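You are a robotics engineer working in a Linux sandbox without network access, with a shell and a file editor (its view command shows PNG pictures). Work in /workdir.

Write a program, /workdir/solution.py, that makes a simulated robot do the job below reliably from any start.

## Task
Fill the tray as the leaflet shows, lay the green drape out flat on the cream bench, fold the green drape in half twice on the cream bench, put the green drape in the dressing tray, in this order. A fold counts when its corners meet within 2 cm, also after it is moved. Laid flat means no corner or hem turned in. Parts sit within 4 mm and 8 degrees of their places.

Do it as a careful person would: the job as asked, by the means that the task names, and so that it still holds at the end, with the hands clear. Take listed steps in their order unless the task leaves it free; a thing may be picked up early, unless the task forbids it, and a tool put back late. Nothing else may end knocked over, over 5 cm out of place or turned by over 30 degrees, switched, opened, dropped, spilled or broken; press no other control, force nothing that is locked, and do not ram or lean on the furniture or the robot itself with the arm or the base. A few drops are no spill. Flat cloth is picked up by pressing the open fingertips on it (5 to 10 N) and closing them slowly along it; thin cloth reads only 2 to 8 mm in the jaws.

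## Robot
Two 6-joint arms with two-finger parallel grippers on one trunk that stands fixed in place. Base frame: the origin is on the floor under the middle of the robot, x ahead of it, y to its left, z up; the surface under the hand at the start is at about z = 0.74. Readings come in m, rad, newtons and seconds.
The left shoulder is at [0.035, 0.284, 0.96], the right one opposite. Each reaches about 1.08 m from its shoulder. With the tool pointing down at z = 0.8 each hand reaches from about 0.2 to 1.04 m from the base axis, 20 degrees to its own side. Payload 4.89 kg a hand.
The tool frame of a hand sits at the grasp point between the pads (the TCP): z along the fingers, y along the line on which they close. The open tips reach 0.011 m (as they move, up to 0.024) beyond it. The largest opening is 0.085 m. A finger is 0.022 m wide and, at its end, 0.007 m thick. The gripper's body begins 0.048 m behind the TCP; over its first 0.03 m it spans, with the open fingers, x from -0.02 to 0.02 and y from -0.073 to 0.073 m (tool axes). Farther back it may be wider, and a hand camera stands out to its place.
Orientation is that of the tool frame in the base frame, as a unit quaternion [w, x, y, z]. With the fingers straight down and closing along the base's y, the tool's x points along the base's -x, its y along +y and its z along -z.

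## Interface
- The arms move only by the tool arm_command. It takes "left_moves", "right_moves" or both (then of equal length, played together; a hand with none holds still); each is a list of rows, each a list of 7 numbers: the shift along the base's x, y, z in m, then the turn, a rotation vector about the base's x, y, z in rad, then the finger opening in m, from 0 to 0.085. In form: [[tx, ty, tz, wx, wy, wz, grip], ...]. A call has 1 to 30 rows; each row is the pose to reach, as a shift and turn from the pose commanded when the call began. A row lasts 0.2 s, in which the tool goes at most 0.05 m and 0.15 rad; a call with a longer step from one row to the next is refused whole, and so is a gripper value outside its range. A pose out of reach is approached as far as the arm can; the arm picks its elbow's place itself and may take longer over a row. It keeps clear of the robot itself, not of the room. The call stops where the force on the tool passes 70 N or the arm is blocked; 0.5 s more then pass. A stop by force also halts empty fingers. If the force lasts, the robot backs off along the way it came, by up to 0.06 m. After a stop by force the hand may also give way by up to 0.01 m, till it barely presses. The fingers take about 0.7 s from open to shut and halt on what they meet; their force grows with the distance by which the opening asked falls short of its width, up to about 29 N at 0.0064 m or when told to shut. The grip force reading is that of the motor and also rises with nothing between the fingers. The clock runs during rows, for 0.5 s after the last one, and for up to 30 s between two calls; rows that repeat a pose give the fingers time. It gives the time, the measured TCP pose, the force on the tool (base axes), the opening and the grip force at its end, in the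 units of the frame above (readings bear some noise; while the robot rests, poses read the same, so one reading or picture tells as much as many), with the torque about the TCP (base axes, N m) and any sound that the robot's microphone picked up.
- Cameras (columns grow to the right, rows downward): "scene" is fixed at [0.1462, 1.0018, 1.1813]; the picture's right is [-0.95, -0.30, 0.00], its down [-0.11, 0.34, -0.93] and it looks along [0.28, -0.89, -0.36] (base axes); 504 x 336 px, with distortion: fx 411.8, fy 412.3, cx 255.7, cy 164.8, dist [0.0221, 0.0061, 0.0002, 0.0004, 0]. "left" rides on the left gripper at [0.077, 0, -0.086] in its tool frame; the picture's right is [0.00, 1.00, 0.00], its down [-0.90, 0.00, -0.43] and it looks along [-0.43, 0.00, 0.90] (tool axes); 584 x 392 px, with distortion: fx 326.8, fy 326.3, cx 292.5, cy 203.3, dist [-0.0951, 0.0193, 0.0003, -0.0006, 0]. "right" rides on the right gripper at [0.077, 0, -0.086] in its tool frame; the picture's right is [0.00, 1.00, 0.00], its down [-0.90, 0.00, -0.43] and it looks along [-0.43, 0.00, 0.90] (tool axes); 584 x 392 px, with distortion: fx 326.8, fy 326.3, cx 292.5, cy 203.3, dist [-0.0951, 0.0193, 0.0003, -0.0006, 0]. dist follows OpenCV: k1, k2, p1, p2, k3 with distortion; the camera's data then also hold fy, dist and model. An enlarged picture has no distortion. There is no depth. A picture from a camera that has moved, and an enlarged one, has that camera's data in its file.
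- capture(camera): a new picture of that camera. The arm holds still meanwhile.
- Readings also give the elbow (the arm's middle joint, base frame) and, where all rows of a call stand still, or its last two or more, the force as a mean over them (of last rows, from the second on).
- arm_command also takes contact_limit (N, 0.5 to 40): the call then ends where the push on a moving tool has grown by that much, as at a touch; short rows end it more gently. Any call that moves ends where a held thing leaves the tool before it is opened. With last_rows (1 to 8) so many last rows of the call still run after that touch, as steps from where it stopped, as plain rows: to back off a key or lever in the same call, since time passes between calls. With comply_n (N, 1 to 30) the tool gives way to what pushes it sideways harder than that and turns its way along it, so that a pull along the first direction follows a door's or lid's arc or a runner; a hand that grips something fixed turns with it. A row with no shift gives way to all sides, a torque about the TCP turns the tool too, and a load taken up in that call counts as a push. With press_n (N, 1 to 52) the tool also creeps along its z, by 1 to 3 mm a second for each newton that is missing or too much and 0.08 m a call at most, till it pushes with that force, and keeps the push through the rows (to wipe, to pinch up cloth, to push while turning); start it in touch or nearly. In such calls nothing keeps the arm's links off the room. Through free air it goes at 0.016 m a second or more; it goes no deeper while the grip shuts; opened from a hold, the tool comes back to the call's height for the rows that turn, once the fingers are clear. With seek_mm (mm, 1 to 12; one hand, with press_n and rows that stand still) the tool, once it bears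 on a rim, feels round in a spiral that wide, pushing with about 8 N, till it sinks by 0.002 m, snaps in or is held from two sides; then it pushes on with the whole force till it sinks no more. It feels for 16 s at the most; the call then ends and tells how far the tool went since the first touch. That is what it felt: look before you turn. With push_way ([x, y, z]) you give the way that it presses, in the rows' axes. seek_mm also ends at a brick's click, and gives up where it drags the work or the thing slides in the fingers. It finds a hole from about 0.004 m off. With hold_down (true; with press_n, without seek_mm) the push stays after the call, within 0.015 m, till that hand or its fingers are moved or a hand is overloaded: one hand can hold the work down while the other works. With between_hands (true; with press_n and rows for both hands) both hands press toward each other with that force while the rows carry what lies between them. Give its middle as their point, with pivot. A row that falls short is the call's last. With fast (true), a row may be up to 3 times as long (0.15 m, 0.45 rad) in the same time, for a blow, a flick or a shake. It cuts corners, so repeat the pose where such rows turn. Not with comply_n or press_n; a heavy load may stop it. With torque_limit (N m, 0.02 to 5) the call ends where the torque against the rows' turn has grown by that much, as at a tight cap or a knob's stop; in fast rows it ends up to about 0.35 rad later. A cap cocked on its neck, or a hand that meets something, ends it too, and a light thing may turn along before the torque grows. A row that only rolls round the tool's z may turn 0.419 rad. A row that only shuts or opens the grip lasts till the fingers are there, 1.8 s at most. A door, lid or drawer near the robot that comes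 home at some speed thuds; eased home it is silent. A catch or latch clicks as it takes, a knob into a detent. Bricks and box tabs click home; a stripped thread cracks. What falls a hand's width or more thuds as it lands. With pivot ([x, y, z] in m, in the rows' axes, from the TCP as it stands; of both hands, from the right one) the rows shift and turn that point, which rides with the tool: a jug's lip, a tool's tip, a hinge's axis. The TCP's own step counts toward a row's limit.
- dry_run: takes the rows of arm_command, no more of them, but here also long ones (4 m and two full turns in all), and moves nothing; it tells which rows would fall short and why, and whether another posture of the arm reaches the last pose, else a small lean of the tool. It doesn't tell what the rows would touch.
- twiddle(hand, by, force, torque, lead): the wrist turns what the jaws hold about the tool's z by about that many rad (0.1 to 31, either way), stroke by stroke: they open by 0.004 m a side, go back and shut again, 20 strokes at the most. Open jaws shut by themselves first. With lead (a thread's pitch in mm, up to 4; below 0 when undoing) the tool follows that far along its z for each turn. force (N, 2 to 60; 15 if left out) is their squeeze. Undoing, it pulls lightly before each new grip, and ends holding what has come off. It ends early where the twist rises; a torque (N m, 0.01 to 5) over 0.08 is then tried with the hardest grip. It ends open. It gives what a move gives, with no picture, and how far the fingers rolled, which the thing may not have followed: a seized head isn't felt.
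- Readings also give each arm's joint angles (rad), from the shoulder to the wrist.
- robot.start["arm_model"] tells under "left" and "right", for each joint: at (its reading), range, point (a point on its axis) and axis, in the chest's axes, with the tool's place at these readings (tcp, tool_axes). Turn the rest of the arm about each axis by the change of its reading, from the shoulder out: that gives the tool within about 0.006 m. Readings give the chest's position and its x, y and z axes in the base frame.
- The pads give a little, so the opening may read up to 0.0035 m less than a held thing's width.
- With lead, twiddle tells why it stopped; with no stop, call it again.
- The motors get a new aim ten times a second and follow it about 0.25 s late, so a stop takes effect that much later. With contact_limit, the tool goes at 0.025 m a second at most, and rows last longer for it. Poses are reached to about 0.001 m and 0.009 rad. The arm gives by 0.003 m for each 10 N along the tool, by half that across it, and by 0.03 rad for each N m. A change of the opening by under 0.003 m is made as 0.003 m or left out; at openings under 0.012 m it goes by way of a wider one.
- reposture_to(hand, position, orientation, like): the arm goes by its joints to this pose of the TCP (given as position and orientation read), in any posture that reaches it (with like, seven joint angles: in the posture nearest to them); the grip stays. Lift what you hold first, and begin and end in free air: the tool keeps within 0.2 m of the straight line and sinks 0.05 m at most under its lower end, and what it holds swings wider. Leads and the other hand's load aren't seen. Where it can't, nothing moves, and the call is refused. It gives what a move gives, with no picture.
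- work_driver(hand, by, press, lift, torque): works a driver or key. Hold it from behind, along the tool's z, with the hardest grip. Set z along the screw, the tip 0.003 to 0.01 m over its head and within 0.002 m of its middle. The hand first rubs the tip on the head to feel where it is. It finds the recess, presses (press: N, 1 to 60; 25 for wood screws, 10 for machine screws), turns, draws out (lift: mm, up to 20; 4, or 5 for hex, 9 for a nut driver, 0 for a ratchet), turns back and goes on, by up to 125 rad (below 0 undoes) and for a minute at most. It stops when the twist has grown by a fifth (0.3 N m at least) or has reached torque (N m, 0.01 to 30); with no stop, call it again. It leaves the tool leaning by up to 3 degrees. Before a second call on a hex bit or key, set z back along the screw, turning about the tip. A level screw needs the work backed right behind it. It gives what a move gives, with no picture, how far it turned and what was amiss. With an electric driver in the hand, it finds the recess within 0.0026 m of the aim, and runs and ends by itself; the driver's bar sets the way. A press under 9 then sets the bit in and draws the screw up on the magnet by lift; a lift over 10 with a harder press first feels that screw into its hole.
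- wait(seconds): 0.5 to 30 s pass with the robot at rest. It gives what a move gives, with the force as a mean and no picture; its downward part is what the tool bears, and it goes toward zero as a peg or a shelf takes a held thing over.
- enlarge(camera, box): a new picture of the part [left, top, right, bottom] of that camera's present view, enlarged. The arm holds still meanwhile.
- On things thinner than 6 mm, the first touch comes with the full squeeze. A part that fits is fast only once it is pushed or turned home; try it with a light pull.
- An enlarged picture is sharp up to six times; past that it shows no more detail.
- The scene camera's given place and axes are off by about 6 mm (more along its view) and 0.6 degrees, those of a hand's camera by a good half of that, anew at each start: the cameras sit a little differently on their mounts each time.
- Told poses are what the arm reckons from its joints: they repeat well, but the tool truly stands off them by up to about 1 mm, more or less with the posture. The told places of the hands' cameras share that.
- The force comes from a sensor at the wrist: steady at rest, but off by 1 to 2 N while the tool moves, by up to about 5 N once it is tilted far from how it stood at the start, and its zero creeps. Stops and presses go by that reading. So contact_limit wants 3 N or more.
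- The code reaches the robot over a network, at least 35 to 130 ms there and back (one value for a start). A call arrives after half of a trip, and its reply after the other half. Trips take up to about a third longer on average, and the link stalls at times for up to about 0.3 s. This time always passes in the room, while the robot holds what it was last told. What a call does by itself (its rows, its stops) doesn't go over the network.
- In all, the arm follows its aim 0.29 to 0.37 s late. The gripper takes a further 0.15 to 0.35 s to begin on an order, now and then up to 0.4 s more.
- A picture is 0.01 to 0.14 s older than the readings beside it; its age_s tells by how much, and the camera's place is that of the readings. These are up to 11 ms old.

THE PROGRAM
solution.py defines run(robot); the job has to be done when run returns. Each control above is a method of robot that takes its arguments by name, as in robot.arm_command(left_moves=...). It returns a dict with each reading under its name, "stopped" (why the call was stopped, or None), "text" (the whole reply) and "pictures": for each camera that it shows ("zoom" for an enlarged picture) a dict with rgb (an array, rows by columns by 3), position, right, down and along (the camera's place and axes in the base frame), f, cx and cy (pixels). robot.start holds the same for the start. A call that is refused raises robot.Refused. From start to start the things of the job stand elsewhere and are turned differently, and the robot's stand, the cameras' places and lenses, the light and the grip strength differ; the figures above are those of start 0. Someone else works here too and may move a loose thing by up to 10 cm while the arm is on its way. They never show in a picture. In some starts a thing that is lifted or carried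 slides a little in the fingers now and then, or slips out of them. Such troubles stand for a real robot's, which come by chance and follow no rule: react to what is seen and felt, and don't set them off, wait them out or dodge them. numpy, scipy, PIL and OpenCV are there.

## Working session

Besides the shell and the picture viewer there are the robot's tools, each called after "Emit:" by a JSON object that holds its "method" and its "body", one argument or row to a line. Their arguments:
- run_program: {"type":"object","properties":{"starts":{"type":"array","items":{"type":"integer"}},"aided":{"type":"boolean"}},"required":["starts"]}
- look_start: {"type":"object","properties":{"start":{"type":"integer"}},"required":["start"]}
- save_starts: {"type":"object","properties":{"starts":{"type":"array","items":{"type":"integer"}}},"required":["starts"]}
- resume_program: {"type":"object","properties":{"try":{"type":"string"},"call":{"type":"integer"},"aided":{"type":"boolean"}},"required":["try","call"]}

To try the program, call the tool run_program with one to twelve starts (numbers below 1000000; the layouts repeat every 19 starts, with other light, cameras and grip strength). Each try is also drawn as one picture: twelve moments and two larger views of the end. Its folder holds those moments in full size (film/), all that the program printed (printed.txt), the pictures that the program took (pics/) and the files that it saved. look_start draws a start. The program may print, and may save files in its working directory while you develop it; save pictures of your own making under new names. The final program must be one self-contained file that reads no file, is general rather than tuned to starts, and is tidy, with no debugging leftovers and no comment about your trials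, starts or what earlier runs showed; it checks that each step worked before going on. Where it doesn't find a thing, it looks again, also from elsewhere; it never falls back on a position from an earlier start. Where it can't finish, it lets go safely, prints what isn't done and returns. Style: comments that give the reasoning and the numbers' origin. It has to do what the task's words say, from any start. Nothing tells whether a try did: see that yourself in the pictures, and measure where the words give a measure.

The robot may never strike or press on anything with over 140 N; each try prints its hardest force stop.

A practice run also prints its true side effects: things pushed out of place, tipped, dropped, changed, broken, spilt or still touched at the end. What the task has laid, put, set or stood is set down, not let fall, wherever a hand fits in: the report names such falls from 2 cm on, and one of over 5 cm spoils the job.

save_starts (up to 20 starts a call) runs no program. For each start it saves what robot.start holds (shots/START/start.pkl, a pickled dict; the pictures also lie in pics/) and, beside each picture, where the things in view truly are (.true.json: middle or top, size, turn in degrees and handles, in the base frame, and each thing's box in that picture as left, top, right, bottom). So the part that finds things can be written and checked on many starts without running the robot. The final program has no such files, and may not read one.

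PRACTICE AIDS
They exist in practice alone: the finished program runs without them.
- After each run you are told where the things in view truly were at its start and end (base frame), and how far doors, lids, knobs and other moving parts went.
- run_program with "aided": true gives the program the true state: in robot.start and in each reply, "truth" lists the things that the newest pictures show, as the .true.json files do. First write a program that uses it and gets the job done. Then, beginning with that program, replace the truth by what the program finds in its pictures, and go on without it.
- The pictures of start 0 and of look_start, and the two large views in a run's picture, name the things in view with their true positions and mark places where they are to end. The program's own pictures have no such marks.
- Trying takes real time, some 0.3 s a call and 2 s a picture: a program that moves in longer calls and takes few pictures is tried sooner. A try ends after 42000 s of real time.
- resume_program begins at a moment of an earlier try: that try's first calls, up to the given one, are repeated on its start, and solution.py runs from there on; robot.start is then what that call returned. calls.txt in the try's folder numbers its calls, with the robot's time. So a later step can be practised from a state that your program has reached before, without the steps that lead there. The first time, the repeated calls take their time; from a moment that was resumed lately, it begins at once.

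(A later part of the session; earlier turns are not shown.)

```bash
cd /workdir && ls src dev && wc -l src/*.py solution.py && cat dev/build.sh dev/probe.py dev/skip.py
```

```text
dev:
base.py
build.sh
cam.py
e1.py
e10.py
e11.py
e12.py
e13.py
e14.py
e15.py
e16.py
e17.py
e18.py
e2.py
e3.py
e4.py
e5.py
e6.py
e7.py
e8.py
e9.py
last.py
lib.py
mont.py
probe.py
show.py
show2.py
skip.py
sol_030.py
t1.py
t10.py
t11.py
t12.py
t13.py
t14.py
t2.py
t3.py
t4.py
t5.py
t6.py
t7.py
t8.py
t9.py
tops.py
tops.sh

src:
10_core.py
20_parts.py
30_fill.py
40_outline.py
50_drape.py
90_run.py
   390 src/10_core.py
    93 src/20_parts.py
   167 src/30_fill.py
   137 src/40_outline.py
   428 src/50_drape.py
    23 src/90_run.py
  1323 solution.py
  2561 total
#!/bin/bash
# build.sh [extra dev files]: solution.py = src/*.py + extras
cd /workdir; cat src/*.py "$@" > solution.py; python3 -c "import ast;ast.parse(open('solution.py').read())"


# ================= dev probe (not part of the final program)
import time as _time
_T0=_time.time(); _TR={}
def _truth(name): return [t for t in _TR.get('last',[]) if name in t['name']]
def _safe(f,*a,**k):
    try: f(*a,**k)
    except Exception as e: log('probe error',repr(e))
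def _wrap(cls,name,after=None,before=None):
    f=getattr(cls,name)
    def g(self,*a,**k):
        if before: _safe(before,self,*a,**k)
        r=f(self,*a,**k)
        if after: _safe(after,self,r,*a,**k)
        return r
    setattr(cls,name,g)
class _Spy:
    def __init__(s,r): s._r=r; s.n=0; s.start=r.start; s.Refused=r.Refused; _TR['last']=r.start.get('truth',[]); _TR['spy']=s; s.t=0
    def __getattr__(s,k):
        f=getattr(s._r,k)
        def g(**a):
            o=f(**a); s.n+=1; s.t=o.get('time',s.t)
            if k=='capture' and 'truth' in o: _TR['last']=o['truth']
            if k=='arm_command' and o['stopped'] and 'as much as' not in o['stopped']: log('STOP',o['stopped'][:110],o['left_grip_width'],o['right_grip_width'])
            if k=='arm_command' and 'out of reach' in o['text']: log('SHORT',[l[:230] for l in o['text'].split('\n') if 'out of reach' in l])
            if k=='arm_command' and 'press_n' in a: _TR.setdefault('press',[]).append([(h[0],round(o[h+'_ft_force'][2],1),round(o[h+'_position'][2]*1000-740,1),round(o[h+'_grip_width']*1000,1)) for h in HANDS if h+'_moves' in a])
            if k=='dry_run' and 'short' in o['text']: log('dry',o['text'][:130])
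            return o
        return g
def log(*a):
    with open('log.txt','a') as f: _print('[%d %.0fs]'%(_TR['spy'].n,_TR['spy'].t),*a,file=f)
_print=print
def print(*a): log('>>',*a)
_run=run
def run(robot):
    try: _run(_Spy(robot))
    except Exception as e:
        import traceback; log(traceback.format_exc()); _print('CRASH',repr(e)[:100])
    finally: log('END t',_TR['spy'].t,'real',int(_time.time()-_T0))
mm=lambda v:np.round(np.array(v,float)*1000,1).tolist()
def _near(name,xy):
    T=_truth(name.split()[1 if 'pot' in name else 0]); return min(T,key=lambda t:distance(t['centre'][:2],xy)) if T else None
def _a(s,r): log('tray',s.tray.middle.round(4),round(s.tray.yaw,2),'front',round(s.front,3),'mount',np.degrees(s.eyes['right'].mount[:3]).round(2),mm(s.eyes['right'].mount[3:]))
_wrap(Bench,'get_bearings',_a)
def _a(s,r,part,xy):
    p=np.array(s.arms.state['right_position']); t=_near(part.name,p[:2]); log('picked',part.name,'err',t and mm(p[:2]-t['centre'][:2]),s.arms.width('right'),'yaw',s.arms.aim['right'][3].round())
_wrap(Filler,'pick',_a)
_wrap(Filler,'lower',lambda s,r,part,xy,g:log('lowered',mm(r),'off',mm(s.arms.state['right_position'][:2]-xy),'vs tray',mm(xy-s.bench.tray.at(part.hole))))
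def _a(s,r,pic,part,hole):
    t=_near(part.name,hole); log('seated',r,t and (mm(t['centre'][:2]-hole),t['centre'][2],t['tilt']))
_wrap(Filler,'seated',_a)
def _dr():
    t=_truth('green drape'); return t[0] if t else None
def _pairs(c):
    c=np.array(c); D=sorted(distance(c[i],c[j]) for i in range(4) for j in range(i)); return [int(d*1000) for d in D]
def _a(s,o):
    d=_dr(); _TR['n']=_TR.get('n',0)+1; f=s.bench.front; y=s.bench.tray.middle[1]
    im=o.patch.rgb[:,:,::-1].astype(np.uint8).copy()
    if s.stage in ('kite','open'):
        for pr in s.pairs(o)[:1]:
            for i,col in zip(pr,((0,255,255),(255,255,0))): cv2.circle(im,tuple(int(v) for v in o.patch.index(o.at(i))[::-1]),9,col,2)
    import pickle; pickle.dump(dict(rgb=o.patch.rgb.astype(np.uint8),seen=o.patch.seen,low=o.patch.low,tint=s.bench.eyes['left'].bench_tint,front=f,tray=s.bench.tray.middle,truth=d),open('top%02d.pkl'%_TR['n'],'wb'))
    im=cv2.resize(im[30:600,(0 if o.middle[1]<y+.2 else 390):][::-1,::-1][:,-730:],None,fx=.5,fy=.5,interpolation=cv2.INTER_AREA)
    y0=y-.25+(0 if o.middle[1]<y+.2 else .39)+.73
    if d:
        for k,c in enumerate(d['own_corners']):
            q=(int((y0-c[1])*500),int((f+.52-c[0])*500)); cv2.circle(im,q,1,(0,0,255),-1); cv2.putText(im,str(k),(q[0]+3,q[1]-3),0,0.4,(0,0,255))
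    cv2.imwrite('top%02d_%d.png'%(_TR['n'],_TR['spy'].n),im)
    log('VIEW',_TR['n'],s.stage,'area %.2f'%(o.area/SIDE**2),'sides',[int(v*1000) for v in o.sides()],'flaw',int(o.flaw()*1000),d and ('open',d['lies_open'],'dist',_pairs(d['own_corners'])))
_wrap(Draper,'view',_a)
_wrap(Draper,'learn_left_camera',lambda s,r:log('left mount',np.degrees(s.bench.eyes['left'].mount[:3]).round(2),mm(s.bench.eyes['left'].mount[3:])))
def _b(s,hands,least,op):
    log('pinch',s.stage,{h:(mm(s.arms.width(h)),int(s.arms.aim[h][YAW]),s.arms.aim[h][TILT].round().tolist()) for h in hands}); log('   press',_TR.pop('press',None))
_wrap(Draper,'check_grip',None,_b)
def _b(s,hung,*a):
    if not _TR.get('aided') or hung['left'][2]>1.05: return
    [s.bench.eyes[h].look() for h in HANDS]; d=_dr(); log('hung',[mm(s.arms.width(h)) for h in HANDS],'span',mm(hung['left'][1]-hung['right'][1]),d and d['own_corners'])
_wrap(Draper,'draw_on',None,_b)
_wrap(Bench,'__init__',lambda s,r,robot:_TR.update(aided='truth' in robot.start))

def _a(s,r,t):
    if not r: log('  not possible',{h:(None if q is None else q[:6].round(2).tolist()) for h,q in t.items()})
_wrap(Draper,'possible',_a)


# dev entry for resumed tries: skip the filling
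def _run(robot):
    bench = Bench(robot)
    bench.park('left'); bench.find_tray(); bench.front = find_front(bench.survey(), bench.tray.middle[1])
    draper = Draper(bench)
    draper.work()
```

```bash
cd /workdir && cat src/10_core.py src/20_parts.py
```

```text
"""Fill the dressing tray, spread the green drape, fold it twice and put it in the tray.

Everything is found with the two hand cameras; the scene camera stands too far off.
Lengths are in metres, angles in degrees, places in the robot's base frame.
"""
import re
from collections import namedtuple

import cv2
import numpy as np
from scipy.ndimage import gaussian_filter1d, maximum_filter1d
from scipy.optimize import least_squares
from scipy.spatial.transform import Rotation

HANDS = ('left', 'right')
BENCH = 0.74                # height of the bench top
OPEN = 0.085                # widest opening of the fingers
TIP = 0.023                 # the nearly shut fingertips reach this far beyond the TCP
HALF_FINGER = 0.011
CAMERA = np.array([0.077, 0, -0.086])       # a hand camera's place in the tool frame


class Snag(Exception):
    """A step did not go as planned: look again and try anew."""


class GiveUp(Exception):
    """The job cannot be finished."""


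# ---------------------------------------------------------------- geometry

def unit(v):
    return np.asarray(v, float) / np.linalg.norm(v)


def heading(v):
    return np.degrees(np.arctan2(v[1], v[0]))


def toward(angle):
    return np.array([np.cos(np.radians(angle)), np.sin(np.radians(angle))])


def turned(v, angle):
    c, s = toward(angle)
    return np.asarray(v, float) @ np.array([[c, s], [-s, c]])


def distance(a, b):
    return np.linalg.norm(np.subtract(a, b), axis=-1)


def wrapped(angle):
    return (angle + 180) % 360 - 180


def off_segment(points, a, b):
    """How far points lie from the stretch between a and b."""
    along = np.clip((points - a) @ (b - a) / max((b - a) @ (b - a), 1e-9), 0, 1)
    return distance(points, a + np.multiply.outer(along, b - a))


# A pose is [x, y, z, yaw, tilt x, tilt y, opening]. At yaw 0 the fingers close along y and
# the camera is on the robot's side; the tilt is the way in which the fingertips lean.
# Blending these numbers never turns the wrist the long way round, past its stop.
YAW, TILT, GRIP = 3, slice(4, 6), 6
FINGERS_DOWN = Rotation.from_quat([0, 1, 0, 0])


def pose(xy, z, yaw=0, tilt=(0, 0), grip=0):
    return np.array([xy[0], xy[1], z, yaw, tilt[0], tilt[1], grip], float)


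def changed(p, xy=None, z=None, rise=0, grip=None):
    return pose(p[:2] if xy is None else xy, (p[2] if z is None else z) + rise, p[YAW], p[TILT],
                p[GRIP] if grip is None else grip)


def attitude(p):
    lean = Rotation.from_rotvec(np.radians([p[5], -p[4], 0]))
    return lean * Rotation.from_euler('z', p[YAW], degrees=True) * FINGERS_DOWN


# From the arm model: each arm's first axis, 0.242 from the TCP back to the wrist, and the
# wrist's two offsets. Upper arm and forearm span 0.817; 0.80 keeps the elbow a little bent.
ARM_BASE = {'left': np.array([0.06, 0.42, 0.96]), 'right': np.array([0.06, -0.42, 0.96])}


def reachable(hand, p, spare=0):
    fingers = attitude(p).apply([0, 0, 1])
    wrist = p[:3] - 0.242 * fingers - ARM_BASE[hand]
    aside = np.degrees(np.arcsin(min(1, 0.134 / np.hypot(*wrist[:2]))))
    normal = np.append(toward(heading(wrist) + 90 + (aside if hand == 'left' else -aside)), 0)
    span = wrist + 0.1 * unit(np.cross(normal, fingers))
    return np.linalg.norm(span - normal * (span @ normal)) < 0.80 - spare


def leaned(hand, p):
    """The pose, with the fingers leaning outward as far as the reach demands."""
    outward = unit(p[:2] - ARM_BASE[hand][:2])
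    for lean in range(0, 71, 2):
        q = pose(p, p[2], p[YAW], p[TILT] + lean * outward, p[GRIP])
        if reachable(hand, q):
            return q
    raise Snag(f'{np.round(p[:3], 2)} is out of reach of the {hand} hand')


def fingertips(p):
    """Where the fingertips meet a level top: from 10 degrees of pitch on, with one edge only."""
    axes = attitude(p)
    edge = np.clip(-axes.apply([1, 0, 0])[2] / np.sin(np.radians(10)), -1, 1)
    return p[:3] + axes.apply([edge * HALF_FINGER, 0, TIP])


def by_tips(p):
    """The pose that has its fingertips where p has its TCP."""
    q = p.copy()
    q[:3] += p[:3] - fingertips(p)
    return q


def tilted_about(p, tilt, point):
    """The pose with that much more tilt, turned about a point given in the tool frame."""
    q = p.copy()
    q[TILT] += tilt
    q[:3] += attitude(p).apply(point) - attitude(q).apply(point)
    return q


def tips_at(hand, p):
    """The same, leaning as far as the reach demands, and with the wrist clear of the trunk."""
    p = p.copy()
    p[4] = min(p[4], np.degrees((p[0] - 0.335) / 0.265))
    return by_tips(pose(p, p[2], p[YAW], leaned(hand, by_tips(p))[TILT], p[GRIP]))


# ---------------------------------------------------------------- the arms

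class Arms:
    """Moves the hands through absolute poses and keeps the latest readings."""

    def __init__(self, robot):
        self.robot = robot
        self.state = robot.start
        self.aim = {hand: self.measured(hand) for hand in HANDS}

    def width(self, hand):
        return self.state[hand + '_grip_width']

    def load(self, hand):
        return np.array([self.state[hand + '_ft_force'], self.state[hand + '_ft_torque']])

    def measured(self, hand):
        w, *vector = self.state[hand + '_orientation']
        axes = Rotation.from_quat([*vector, w])
        fingers = axes.apply([0, 0, 1])
        tilt = np.degrees(np.arccos(np.clip(-fingers[2], -1, 1))) * toward(heading(fingers))
        upright = (attitude(pose((0, 0), 0, 0, tilt)) * FINGERS_DOWN.inv()).inv() * axes
        place = self.state[hand + '_position']
        return pose(place, place[2], heading(upright.apply([-1, 0, 0])), tilt,
                    min(OPEN, self.width(hand)))

    def _rows(self, paths, step, turn=0.14):
        """Cut the legs of the paths, which run in step, into rows that the robot accepts."""
        legs = np.array([[self.aim[h]] + [leaned(h, p) for p in paths[h]] for h in paths])
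        rows = []
        for a, b in zip(legs.swapaxes(0, 1), legs.swapaxes(0, 1)[1:]):
            swing = np.radians(np.linalg.norm((b - a)[:, YAW:GRIP], axis=1).max())
            count = max(distance(a[:, :3], b[:, :3]).max() / step, swing / turn, 1)
            rows += list(np.linspace(a, b, int(np.ceil(count - 1e-6)) + 1)[1:])
        return np.array(rows)

    def _relative(self, hands, rows):
        moves = {}
        for i, hand in enumerate(hands):
            now = self.aim[hand]
            moves[hand + '_moves'] = [
                [*(p[:3] - now[:3]).tolist(),
                 *(attitude(p) * attitude(now).inv()).as_rotvec().tolist(),
                 float(np.clip(p[GRIP], 0, OPEN))] for p in rows[:, i]]
        return moves

    def can(self, paths):
        """Whether the arms can follow these paths without meeting a stop or each other."""
        try:
            rows = self._rows(paths, step=0.3, turn=0.8)
            return 'short' not in self.robot.dry_run(**self._relative(paths, rows))['text']
        except (Snag, self.robot.Refused):
            return False

    def move(self, paths, step=0.045, hold=None, **options):
        """Follow the paths, `step` a row. True if a touch (contact_limit) ended the move.

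        `hold` is the least opening that still means that the load is in the fingers."""
        rows = self._rows(paths, step)
        while len(rows):
            part, rows = rows[:30], rows[30:]
            self.state = self.robot.arm_command(**self._relative(paths, part), **options)
            stop = self.state['stopped']
            short = re.search(r'out of reach.*?row (\d+)', self.state['text'])
            for i, hand in enumerate(paths):
                self.aim[hand] = part[int(short[1]) - 1 if short else -1, i].copy()
                if not short:
                    self._settle(hand, bool(stop) or 'press_n' in options)
            if short:
                self._step_back(paths)
                raise Snag('an arm cannot get there')
            if hold is not None and min(map(self.width, paths)) < hold:
                raise Snag('the load slipped out of the fingers')
            if stop and 'left the tool' in stop:
                # Cloth that settles in the jaws is taken for a lost load: carry on from there.
                done = int(re.search(r'row (\d+)', stop)[1])
                rest = np.concatenate([part[min(done, len(part) - 1):], rows])
                rows = self._rows({h: rest[:, i] for i, h in enumerate(paths)}, 0.045)
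            elif stop and 'as much as was asked' in stop:
                return True
            elif stop and 'seek_mm' not in options:
                raise Snag('the arm was stopped: ' + stop)
        return False

    def _settle(self, hand, interrupted):
        """After a stop or a press the robot aims at where it is, not at the last row."""
        aim, real = self.aim[hand], self.measured(hand)
        if interrupted or distance(aim[:3], real[:3]) > 0.0015:
            aim[:3] = real[:3]
        if (attitude(aim) * attitude(real).inv()).magnitude() > 0.012:
            aim[:GRIP] = real[:GRIP]

    def _step_back(self, hands):
        """Bring an aim that is out of reach back to where the hand is."""
        back = np.array([[changed(self.measured(h), grip=self.aim[h][GRIP]) for h in hands]])
        self.state = self.robot.arm_command(**self._relative(hands, back), fast=True)
        self.aim.update(zip(hands, back[0]))

    def go(self, hand, *poses, **options):
        return self.move({hand: poses}, **options)

    def rise(self, hands, height, **options):
        """Straight up to at least that height."""
        low = [h for h in hands if self.aim[h][2] < height - 0.002]
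        if low:
            self.move({h: [changed(self.aim[h], z=height)] for h in low}, **options)

    def grip(self, hands, opening, rows=1, **options):
        self.move({h: [changed(self.aim[h], grip=g)
                       for g in np.linspace(self.aim[h][GRIP], opening, rows + 1)[1:]]
                   for h in hands}, **options)


# ---------------------------------------------------------------- the cameras

class Patch:
    """A picture laid onto a level plane; its first axis runs along x, its second along y."""

    def __init__(self, picture, low, high, z, pixel):
        self.low, self.pixel = np.asarray(low, float), pixel
        axes = [np.arange(a, b, pixel) for a, b in zip(low, high)]
        self.xy = np.stack(np.meshgrid(*axes, indexing='ij'), -1)
        where = picture.pixels(self.xy, z).astype(np.float32)
        self.rgb = cv2.remap(picture.rgb, where, None, cv2.INTER_LINEAR)
        self.seen = cv2.remap(picture.clear, where, None, cv2.INTER_NEAREST) > 0
        # Red and blue against green, as logarithms: shade leaves them nearly as they are, and
        # taking away the bench's own values removes the colour cast. The 4 tames dark noise.
        logs = np.log(self.rgb + 4)
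        self.tint = logs[..., ::2] - logs[..., 1:2] - picture.eye.bench_tint

    def index(self, xy):
        return tuple(np.clip(np.int32(np.round((xy - self.low) / self.pixel)), 0,
                             np.subtract(self.seen.shape, 1)).T)

    def like(self, colour):
        """1 where the colour (tint, and its spread) is seen, falling to 0 elsewhere."""
        tint, spread = colour
        return np.exp(-np.sum(((self.tint - tint) / spread) ** 4, -1)) * self.seen

    def outlines(self, mask):
        """The borders of a mask's blobs, largest first, each running anticlockwise."""
        found, _ = cv2.findContours(mask.astype(np.uint8), cv2.RETR_EXTERNAL, cv2.CHAIN_APPROX_NONE)
        found = sorted(found, key=cv2.contourArea, reverse=True)
        return [self.low + c[:, 0, ::-1] * self.pixel for c in found]


class Picture:
    def __init__(self, eye, shot, opening):
        self.eye, self.shot = eye, shot
        self.rgb = cv2.GaussianBlur(shot['rgb'].astype(np.float32), (0, 0), 0.6)
        # Blank out the robot's own fingers, a little generously. These are the columns
        # (from the middle) and rows of one finger; its tip moves 2.65 px for each mm of opening.
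        self.clear = np.ones(self.rgb.shape[:2], np.uint8)
        inner = 1325 * opening - 8
        finger = np.array([[inner, 246], [inner + 50, 246], [inner + 125, 325], [320, 345],
                           [320, 400], [inner + 15, 400], [inner, 320]])
        for side in (-1, 1):
            cv2.fillPoly(self.clear, [np.int32(finger * [side, 1] + [shot['cx'], 0])], 0)

    def place(self, mount=None):
        """The camera's true place and axes, given its error (turn, shift) on the mount."""
        mount = self.eye.mount if mount is None else mount
        axes = np.array([self.shot[k] for k in ('right', 'down', 'along')], float)
        return (self.shot['position'] + mount[3:] @ axes,
                Rotation.from_rotvec(mount[:3]).as_matrix() @ axes)

    def pixels(self, xy, z, mount=None):
        origin, axes = self.place(mount)
        local = (xy - origin[:2]) @ axes[:, :2].T + (z - origin[2]) * axes[:, 2]
        x, y = np.clip(np.moveaxis(local[..., :2] / np.maximum(local[..., 2:], 1e-3), -1, 0), -2, 2)
        k1, k2, p1, p2, k3 = self.shot['dist']
        r2 = x * x + y * y
        radial = 1 + r2 * (k1 + r2 * (k2 + r2 * k3))
        u = x * radial + 2 * p1 * x * y + p2 * (r2 + 2 * x * x)
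        v = y * radial + 2 * p2 * x * y + p1 * (r2 + 2 * y * y)
        return np.stack([self.shot['f'] * u + self.shot['cx'],
                         self.shot['fy'] * v + self.shot['cy']], -1)

    def around(self, xy, half, z, pixel):
        return Patch(self, np.subtract(xy, half), np.add(xy, half), z, pixel)


class Eye:
    """A hand's camera, with what has been learnt of its mount and its colour cast."""

    def __init__(self, arms, hand):
        self.arms, self.hand = arms, hand
        self.mount = np.zeros(6)
        self.bench_tint = np.zeros(2)

    def look(self):
        shot = self.arms.robot.capture(camera=self.hand)['pictures'][self.hand]
        return Picture(self, shot, self.arms.width(self.hand))

    def look_from(self, xy, z, yaw=0, pitch=0):
        """Take the camera to that place, with the fingers open, and look."""
        p = pose(xy, z, yaw, pitch * toward(yaw), OPEN)
        p[:3] -= attitude(p).apply(CAMERA)
        self.arms.go(self.hand, p)
        return self.look()

    def learn_cast(self, picture):
        """The bench fills a good third of the space where it can stand, and is the yellowest there."""
        self.bench_tint = np.zeros(2)
        patch = Patch(picture, (0.56, -0.47), (1.0, 0.5), BENCH, 0.005)
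        tint = patch.tint[patch.seen]
        yellow = tint[:, 0] - tint[:, 1]
        self.bench_tint = np.median(tint[np.abs(yellow - np.percentile(yellow, 85)) < 0.08], 0)

    def learn_mount(self, sightings, pattern, z):
        """Fit the mount to a rigid pattern that was seen from several sides.

        Each sighting is (picture, indices into the pattern, where they seemed to be).
        Gives the pattern's place and turn."""
        seen = [(pic, pattern[which], pic.pixels(xy, z)) for pic, which, xy in sightings]
        # The mount is off by about 0.35 degrees and 3.5 mm; a sighting by 0.3 px.
        doubt = np.array([0.006] * 3 + [0.0035] * 3 + [1, 1, 45])
        first = np.r_[np.zeros(6), np.mean(sightings[0][2] - seen[0][1], 0), 0]

        def misfit(v):
            errors = [pic.pixels(v[6:8] + turned(points, v[8]), z, v[:6]) - at
                      for pic, points, at in seen]
            return np.r_[np.concatenate(errors).ravel() / 0.3, (v - first) / doubt]

        fit = least_squares(misfit, first, x_scale=doubt, loss='soft_l1', f_scale=2)
        self.mount = fit.x[:6]
        return fit.x[6:8], fit.x[8]


def band_pass(image, fine, coarse):
    image = image.astype(np.float32)
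    return cv2.GaussianBlur(image, (0, 0), fine) - cv2.GaussianBlur(image, (0, 0), coarse)


def match_round(picture, guess, z, radius, depth, leeway, feature, hollow=False):
    """Find an upright cylinder, or a hole, whose top is at height z, to a fraction of a mm.

    Its outline as seen from this camera is matched to the edges of feature(patch).
    Gives its centre and the step that the feature makes across the outline."""
    pixel, half = 0.0003, radius + 0.014
    origin, _ = picture.place()
    grid = picture.around(guess, half, z, pixel).xy
    discs = []
    for below in np.linspace(0, depth, 6):
        shrink = (origin[2] - z) / (origin[2] - z + below)
        discs.append(distance(grid, origin[:2] + (guess - origin[:2]) * shrink) < radius * shrink)
    # A hole shows its wall, and its floor where top and bottom overlap; a solid shows its side.
    shape = discs[0] * (0.4 + 0.6 * discs[-1]) if hollow else np.any(discs, 0)
    kernel = band_pass(shape, 2, 6)
    patch = picture.around(guess, half + leeway, z, pixel)
    score = cv2.matchTemplate(feature(patch).astype(np.float32), kernel, cv2.TM_CCORR)
    best = np.unravel_index(score.argmax(), score.shape)
    return patch.xy[best] + half, score.max() / np.sum(kernel * shape)


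# ---------------------------------------------------------------- the tray and the parts

# Colours as (tint, spread), with the bench at tint 0.
STEEL = (-0.08, 0.26), (0.25, 0.18)
INSERT_BLUE = (-0.41, 0.70), (0.18, 0.14)
CAP_BLUE = (-0.62, 0.72), (0.32, 0.25)
CAP_YELLOW = (0.15, -1.2), (0.22, 0.65)
CAP_RED = (0.95, 0.05), (0.45, 0.25)

# The tray is 0.27 by 0.40 and 0.022 high, with a floor 0.004 thick. Places in it are taken
# from its middle: the insert fills its right third, and the drape goes beside that.
TRAY_HALF = np.array([0.135, 0.2])
TRAY_TOP, TRAY_FLOOR = BENCH + 0.022, BENCH + 0.004
INSERT_MIDDLE, INSERT_SIZE = np.array([0, -0.135]), np.array([0.262, 0.122])
DRAPE_PLACE = np.array([0, 0.06])

# A part is recognised by its top: the colour, radius and depth of its cap, or a pot's inside.
# `grasp` is the TCP's height over its foot: the pads take the straight wall near the top.
Part = namedtuple('Part', 'name colour top_radius top_depth radius height grasp hole')
PARTS = [       # in the leaflet's order, each with the hole that the leaflet gives it
    Part('first gallipot', STEEL, 0.0255, 0, 0.025, 0.040, 0.042, (-0.008, -0.112)),
    Part('second gallipot', STEEL, 0.0255, 0, 0.025, 0.040, 0.042, (-0.088, -0.112)),
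    Part('iodine vial', CAP_YELLOW, 0.011, 0.012, 0.016, 0.078, 0.055, (0.082, -0.105)),
    Part('spirit vial', CAP_BLUE, 0.011, 0.012, 0.016, 0.078, 0.055, (0.082, -0.165)),
    Part('suture tube', CAP_RED, 0.013, 0.012, 0.013, 0.077, 0.055, (-0.048, -0.172)),
]
HOLES = np.array([part.hole for part in PARTS])
HOVER = BENCH + 0.135       # a TCP at this height has its fingertips 35 mm over the vials


class Tray:
    def __init__(self, middle, yaw):
        self.middle, self.yaw = middle, yaw

    def at(self, xy):
        return self.middle + turned(xy, self.yaw)

    def gap(self, xy):
        """How far outside the tray's rim these points are; below 0 inside it."""
        return np.max(np.abs(turned(xy - self.middle, -self.yaw)) - TRAY_HALF, -1)


def find_insert(picture):
    """The tray's place to some 5 mm, from the outline of its blue insert."""
    patch = Patch(picture, (0.3, -0.75), (1.15, 0.1), TRAY_TOP, 0.002)
    mask = cv2.morphologyEx((patch.like(INSERT_BLUE) > 0.3).astype(np.uint8), cv2.MORPH_CLOSE,
                            np.ones((3, 3)))
    for outline in patch.outlines(mask)[:4]:
        middle, size, angle = cv2.minAreaRect(outline.astype(np.float32))
        if np.abs(sorted(size, reverse=True) - INSERT_SIZE).max() < 0.025:
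            yaw = (angle + (90 if size[0] > size[1] else 0)) % 180 - 90
            return Tray(middle - turned(INSERT_MIDDLE, yaw), yaw)
    return None


def find_hole(picture, part, guess, leeway):
    def not_insert(patch):
        blue = patch.rgb[..., 2] - patch.rgb[..., 0]
        return np.clip(1 - blue / max(np.percentile(blue, 70), 1), 0, 1)

    xy, step = match_round(picture, guess, TRAY_TOP, part.radius + 0.0012, TRAY_TOP - TRAY_FLOOR,
                           leeway, not_insert, hollow=True)
    return xy if step > 0.3 else None


def find_top(picture, part, guess, leeway, foot=BENCH):
    xy, step = match_round(picture, guess, foot + part.height, part.top_radius, part.top_depth,
                           leeway, lambda patch: patch.like(part.colour))
    return xy if step > 0.45 else None


def find_discs(patch, part, allowed):
    """Where a survey shows that part's top: a disc of its colour with none of it around."""
    reach = int((part.top_radius + 0.012) / patch.pixel)
    away = np.hypot(*np.mgrid[-reach:reach + 1, -reach:reach + 1]) * patch.pixel
    disc, ring = away < part.top_radius - 0.001, away > part.top_radius + 0.004
    score = cv2.filter2D(patch.like(part.colour), -1, disc / disc.sum() - ring / ring.sum())
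    score[~allowed] = 0
    found = []
    while score.max() > 0.55:
        found.append(patch.xy[np.unravel_index(score.argmax(), score.shape)])
        score[distance(patch.xy, found[-1]) < 0.04] = 0
    return found


def find_front(picture, guess_y):
    """The x of the bench's front edge: the nearest line behind which all is cream."""
    patch = Patch(picture, (0.3, guess_y - 0.25), (0.7, guess_y + 0.45), BENCH, 0.001)
    cream = patch.like(((0, 0), (0.08, 0.09))).sum(1) / np.maximum(patch.seen.sum(1), 1)
    rising = gaussian_filter1d(cream, 2, order=1)
    return patch.xy[np.argmax(rising > 0.6 * rising.max()) + 2, 0, 0]
```

```bash
cd /workdir && cat src/30_fill.py src/40_outline.py src/90_run.py
```

```text
class Bench:
    """The robot at its work place: the arms, their cameras, and where bench and tray are."""

    def __init__(self, robot):
        self.arms = Arms(robot)
        self.eyes = {hand: Eye(self.arms, hand) for hand in HANDS}
        self.tray = None
        self.front = None

    def park(self, hand):
        """Out of the other hand's way and view."""
        self.arms.rise([hand], HOVER)
        place = (0.5, 0.55) if hand == 'left' else (0.5, self.tray.middle[1] - 0.12)
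        self.arms.go(hand, pose(place, 1.05, grip=OPEN))

    def find_tray(self):
        self.arms.rise(['right'], HOVER)
        eye = self.eyes['right']
        for place in ((0.5, -0.33), (0.4, -0.2), (0.4, -0.5), (0.62, -0.33)):
            picture = eye.look_from(place, 1.3)
            if self.front is None:
                eye.learn_cast(picture)
            self.tray = find_insert(picture)
            if self.tray:
                return picture
        raise Snag('the tray is not to be seen')

    def learn_right_camera(self, overview):
        """The holes leave 1 mm of play, less than the camera is off: fit it to those holes."""
        eye, sightings = self.eyes['right'], []
        pictures = [eye.look_from(self.tray.at(INSERT_MIDDLE) - 0.11 * toward(yaw), 1.016, yaw)
                    for yaw in (-80, 0, 90)]
        for picture in pictures + [overview]:
            holes = [find_hole(picture, part, self.tray.at(part.hole), 0.018) for part in PARTS]
            which = [i for i, hole in enumerate(holes) if hole is not None]
            if len(which) >= 3:
                sightings.append((picture, which, np.array([holes[i] for i in which])))
        if len(sightings) < 3:
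            raise Snag('the holes of the insert are not to be seen')
        self.tray = Tray(*eye.learn_mount(sightings, HOLES, TRAY_TOP))
        for picture, which, _ in sightings:
            i = which[0]
            hole = find_hole(picture, PARTS[i], self.tray.at(HOLES[i]), 0.018)
            if hole is None or distance(hole, self.tray.at(HOLES[i])) > 0.003:
                eye.mount = np.zeros(6)
                raise Snag('the views of the tray disagree')

    def survey(self, shift=(0, 0)):
        """A picture of the tray and the strip of bench around it."""
        self.arms.rise(['right'], HOVER)
        place = self.tray.middle + [-0.2, 0.05] + shift
        return self.eyes['right'].look_from(place, 1.28, pitch=-15)

    def get_bearings(self):
        self.park('left')
        self.learn_right_camera(self.find_tray())
        self.front = find_front(self.survey(), self.tray.middle[1])


class Filler:
    """Puts the five parts into the insert with the right hand."""

    def __init__(self, bench):
        self.bench, self.arms, self.eye = bench, bench.arms, bench.eyes['right']
        self.placed = []
        self.others = []        # (xy, top height) of what stands about, from the latest survey

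    def standing(self, picture, part):
        tray, front = self.bench.tray, self.bench.front
        # The leaflet, which pictures the same parts, begins 0.43 behind the front edge.
        patch = Patch(picture, (front - 0.04, tray.middle[1] - 0.42),
                      (front + 0.42, tray.middle[1] + 0.6), BENCH + part.height, 0.0015)
        x = patch.xy[..., 0]
        return find_discs(patch, part, (tray.gap(patch.xy) > 0) & (x > front) & (x < front + 0.39))

    def locate(self, part):
        for shift in ((0, 0), (0.1, 0.15), (0.1, -0.15)):
            picture = self.bench.survey(shift)
            found = self.standing(picture, part)
            if found:
                self.others = [(xy, BENCH + kind.height) for kind in PARTS[1:]
                               for xy in self.standing(picture, kind) if distance(xy, found[0]) > 0.02]
                self.others += [(self.bench.tray.at(p.hole), TRAY_FLOOR + p.height) for p in self.placed]
                return found[0]
        raise Snag(f'the {part.name} is not to be seen')

    def roomiest_yaw(self, xy):
        """The yaw at which the open fingers keep clear of the rim and of other parts."""
        def room(yaw):
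            fingers = xy + np.outer([-0.05, 0.05], toward(yaw + 90))
            gaps = [distance(fingers, other).min() - 0.025 for other, _ in self.others]
            return min(0.025, np.abs(self.bench.tray.gap(fingers)).min(), *gaps)
        return max((0, 30, -30, 60, -60, 90), key=room)

    def pick(self, part, xy):
        hover = pose(xy, HOVER, self.roomiest_yaw(xy), grip=2 * part.radius + 0.024)
        for _ in range(3):
            self.arms.go('right', changed(hover, xy))
            seen = find_top(self.eye.look(), part, xy, 0.025)
            if seen is None:
                raise Snag(f'the {part.name} is not where it was')
            xy, error = seen, distance(seen, xy)
            if error < 0.006:
                break
        if self.arms.go('right', changed(hover, xy, rise=-0.01), changed(hover, xy, BENCH + part.grasp),
                        step=0.02, contact_limit=8):
            raise Snag(f'something is in the way at the {part.name}')
        self.arms.grip(['right'], 0)
        if abs(self.arms.width('right') - 2 * part.radius) > 0.0035:
            self.let_go(part)
            raise Snag(f'the fingers missed the {part.name}')

    def carry(self, part, xy):
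        """To that place, 2 cm over whatever is on the way and no higher, in case it slips."""
        start = self.arms.aim['right']
        tops = [top for other, top in self.others if off_segment(other, start[:2], xy) < 0.07]
        z = max(tops + [TRAY_TOP]) + 0.02 + part.grasp
        self.arms.go('right', changed(start, z=max(z, start[2])), pose(xy, z), hold=part.radius)

    def lower(self, part, xy, ground):
        """Down till it touches; gives how far its foot then is over the ground."""
        self.arms.go('right', pose(xy, ground + part.grasp - 0.004), step=0.005, contact_limit=5,
                     hold=part.radius)
        return self.arms.aim['right'][2] - part.grasp - ground

    def let_go(self, part):
        self.arms.grip(['right'], 2 * part.radius + 0.016)
        self.arms.rise(['right'], HOVER)

    def insert(self, part):
        """Gives the hole's place, or None if the part could not be got into it."""
        hole = self.bench.tray.at(part.hole)
        # From a little beyond the hole the camera sees it past the part's foot.
        self.carry(part, hole + [0.045 if part.colour == STEEL else 0.03, 0])
        hole = find_hole(self.eye.look(), part, hole, 0.01)
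        if hole is None:
            return None
        above = self.arms.aim['right']
        self.arms.go('right', changed(above, hole), pose(hole, TRAY_TOP + part.grasp + 0.015),
                     step=0.03, hold=part.radius)
        if self.lower(part, hole, TRAY_FLOOR) > 0.008:
            self.arms.go('right', *[self.arms.aim['right']] * 3, press_n=10, seek_mm=4, hold=part.radius)
            if self.arms.aim['right'][2] - part.grasp > TRAY_TOP - 0.004:
                return None
        return hole

    def seated(self, picture, part, hole):
        patch = picture.around(hole, part.top_radius, TRAY_FLOOR + part.height, 0.0005)
        top = (distance(patch.xy, hole) < part.top_radius - 0.003) & patch.seen
        return top.any() and patch.like(part.colour)[top].mean() > 0.5

    def place(self, part):
        home = self.locate(part)
        self.pick(part, home)
        hole = self.insert(part)
        if hole is None:
            self.carry(part, home)
            self.lower(part, home, BENCH)
            self.let_go(part)
            self.bench.find_tray()
            raise Snag(f'the {part.name} did not go into its hole')
        self.let_go(part)
        if not self.seated(self.eye.look_from(hole - [0.077, 0], 1.0), part, hole):
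            raise Snag(f'the {part.name} does not sit in its hole')
        self.placed.append(part)


# ---------------------------------------------------------------- seeing the drape

SIDE = 0.39                 # the drape is a square of this side
CLOTH = BENCH + 0.002

# `ahead` and `behind` are the straight edges that leave a corner anticlockwise and clockwise,
# as vectors; `blunt` is how far the cloth falls short of the point where they would meet.
Corner = namedtuple('Corner', 'index xy angle blunt ahead behind')


def is_green(patch):
    return (patch.tint[..., 0] < -0.23) & (patch.tint[..., 1] < 0.3) & patch.seen


def fit_line(points):
    middle = points.mean(0)
    return middle, np.linalg.svd(points - middle, full_matrices=False)[2][0]


def crossing(a, b):
    along = np.linalg.lstsq(np.array([a[1], -b[1]]).T, b[0] - a[0], rcond=None)[0]
    return a[0] + along[0] * a[1]


class Outline:
    """The drape's border as seen from above, anticlockwise, with a point every 2 mm."""

    STEP = 0.002

    def __init__(self, patch):
        mask = cv2.morphologyEx(is_green(patch).astype(np.uint8), cv2.MORPH_OPEN, np.ones((3, 3)))
        blobs = patch.outlines(mask)
        self.area = cv2.contourArea(blobs[0].astype(np.float32)) if blobs else 0
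        if self.area < 0.008:
            raise Snag('the drape is not to be seen')
        self.patch = patch
        raw = gaussian_filter1d(blobs[0], 1.5, axis=0, mode='wrap')
        raw = np.vstack([raw, raw[:1]])
        length = np.r_[0, np.cumsum(distance(raw[1:], raw[:-1]))]
        steps = np.arange(0, length[-1], self.STEP)
        self.points = np.stack([np.interp(steps, length, raw[:, k]) for k in (0, 1)], -1)
        view = cv2.erode(patch.seen.astype(np.uint8), np.ones((7, 7)), borderValue=0)
        self.whole = bool(view[patch.index(blobs[0])].all())
        moments = cv2.moments(self.points.astype(np.float32))
        self.middle = np.array([moments['m10'], moments['m01']]) / moments['m00']

    def at(self, i):
        return self.points[np.asarray(i) % len(self.points)]

    def straight(self, i, sense):
        """For how many points the border runs on straight from point i. Hems are a bit wavy."""
        for count in range(8, len(self.points) // 2):
            run = self.at(i + sense * np.arange(2, count + 1))
            off = off_segment(run, run[0], run[-1])
            if off.max() > 0.002 + 0.015 * count * self.STEP:
                tail = max(count - 16, 0)
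                return 2 + tail + int(off[tail:].argmax()) if off.argmax() >= tail else count
        return len(self.points) // 2

    def corners(self):
        """All the places where the border turns by roughly a right angle."""
        index = np.arange(len(self.points))
        turn = wrapped(heading((self.at(index + 12) - self.points).T)
                       - heading((self.points - self.at(index - 12)).T))
        found = []
        for i in index[(turn > 55) & (turn == maximum_filter1d(turn, 21, mode='wrap'))]:
            counts = {sense: self.straight(i, sense) for sense in (1, -1)}
            lines = [fit_line(self.at(i + sense * np.arange(3, np.clip(count, 10, 28))))
                     for sense, count in counts.items()]
            xy = crossing(*lines)
            if distance(xy, self.points[i]) < 0.02:
                angle = (heading(lines[1][0] - xy) - heading(lines[0][0] - xy)) % 360
                found.append(Corner(i, xy, angle, distance(self.points, xy).min(),
                                    *[self.at(i + s * count) - xy for s, count in counts.items()]))
        return found

    def nearest(self, xy):
        return int(distance(self.points, xy).argmin())

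    def inward(self, i, reach=20):
        """The way into the cloth at point i; at a corner, its bisector."""
        return turned(unit(self.at(i + reach) - self.at(i - reach)), 90)

    def roughness(self, xy):
        """How much the shade varies around a place: little where the cloth lies smooth."""
        shade = np.log(self.patch.rgb[..., 1] + 4)[distance(self.patch.xy, xy) < 0.02]
        return shade.std()

    def box(self):
        """The corners of the four-sided figure that fits the border, from near right on."""
        rough = cv2.boxPoints(cv2.minAreaRect(self.points.astype(np.float32))).astype(float)
        rough = np.array(sorted(rough, key=lambda xy: heading(xy - rough.mean(0))))
        lines = []
        for a, b in zip(rough, np.roll(rough, -1, 0)):
            near = self.points[off_segment(self.points, a + (b - a) * 0.2, b - (b - a) * 0.2) < 0.025]
            if len(near) < 10:
                return rough
            lines.append(fit_line(near))
        return np.array([crossing(lines[i - 1], lines[i]) for i in range(4)])

    def sides(self):
        """The lengths of the right, far, left and near side."""
        box = self.box()
        return distance(box, np.roll(box, -1, 0))

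    def flaw(self):
        """How far the border and its four-sided figure stray from each other, at the most."""
        box = self.box()
        stray = np.min([off_segment(self.points, box[i - 1], box[i]) for i in range(4)], 0)
        return max(stray.max(), *(distance(self.points, corner).min() for corner in box))

    def is_box(self, depth, width, flaw):
        """Whether it is a neat rectangle; depth (along x) and width are each (least, most)."""
        sides = self.sides()
        return (depth[0] < sides[::2].min() and sides[::2].max() < depth[1]
                and width[0] < sides[1::2].min() and sides[1::2].max() < width[1] and self.flaw() < flaw)


def is_square(corner):
    return abs(corner.angle - 90) < 22 and corner.blunt < 0.007


def bisector(corner):
    return unit(unit(corner.ahead) + unit(corner.behind))


def ranked(outline, corners):
    """True corners of the cloth first: they are square, sharp, straight-edged and smooth.

    Of these, one that points to the near right is the easiest to take."""
    def doubt(c):
        shorter = min(np.linalg.norm(c.ahead), np.linalg.norm(c.behind), 0.06)
        return (abs(c.angle - 90) / 20 + c.blunt / 0.002 - shorter / 0.04
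                + outline.roughness(c.xy + 0.03 * bisector(c)) / 0.1 - 1.5 * bisector(c) @ toward(45))
    return sorted(corners, key=doubt)


def persist(step, tries, *args):
    for _ in range(tries):
        try:
            return step(*args)
        except Snag as snag:
            print('Trying again:', snag)
    raise GiveUp


def run(robot):
    bench = Bench(robot)
    persist(bench.get_bearings, 3)
    filler = Filler(bench)
    for part in PARTS:
        try:
            persist(filler.place, 2, part)
        except GiveUp:
            print('gave up', part.name)
    draper = Draper(bench)
    persist(draper.learn_left_camera, 3)
    draper.work()
```

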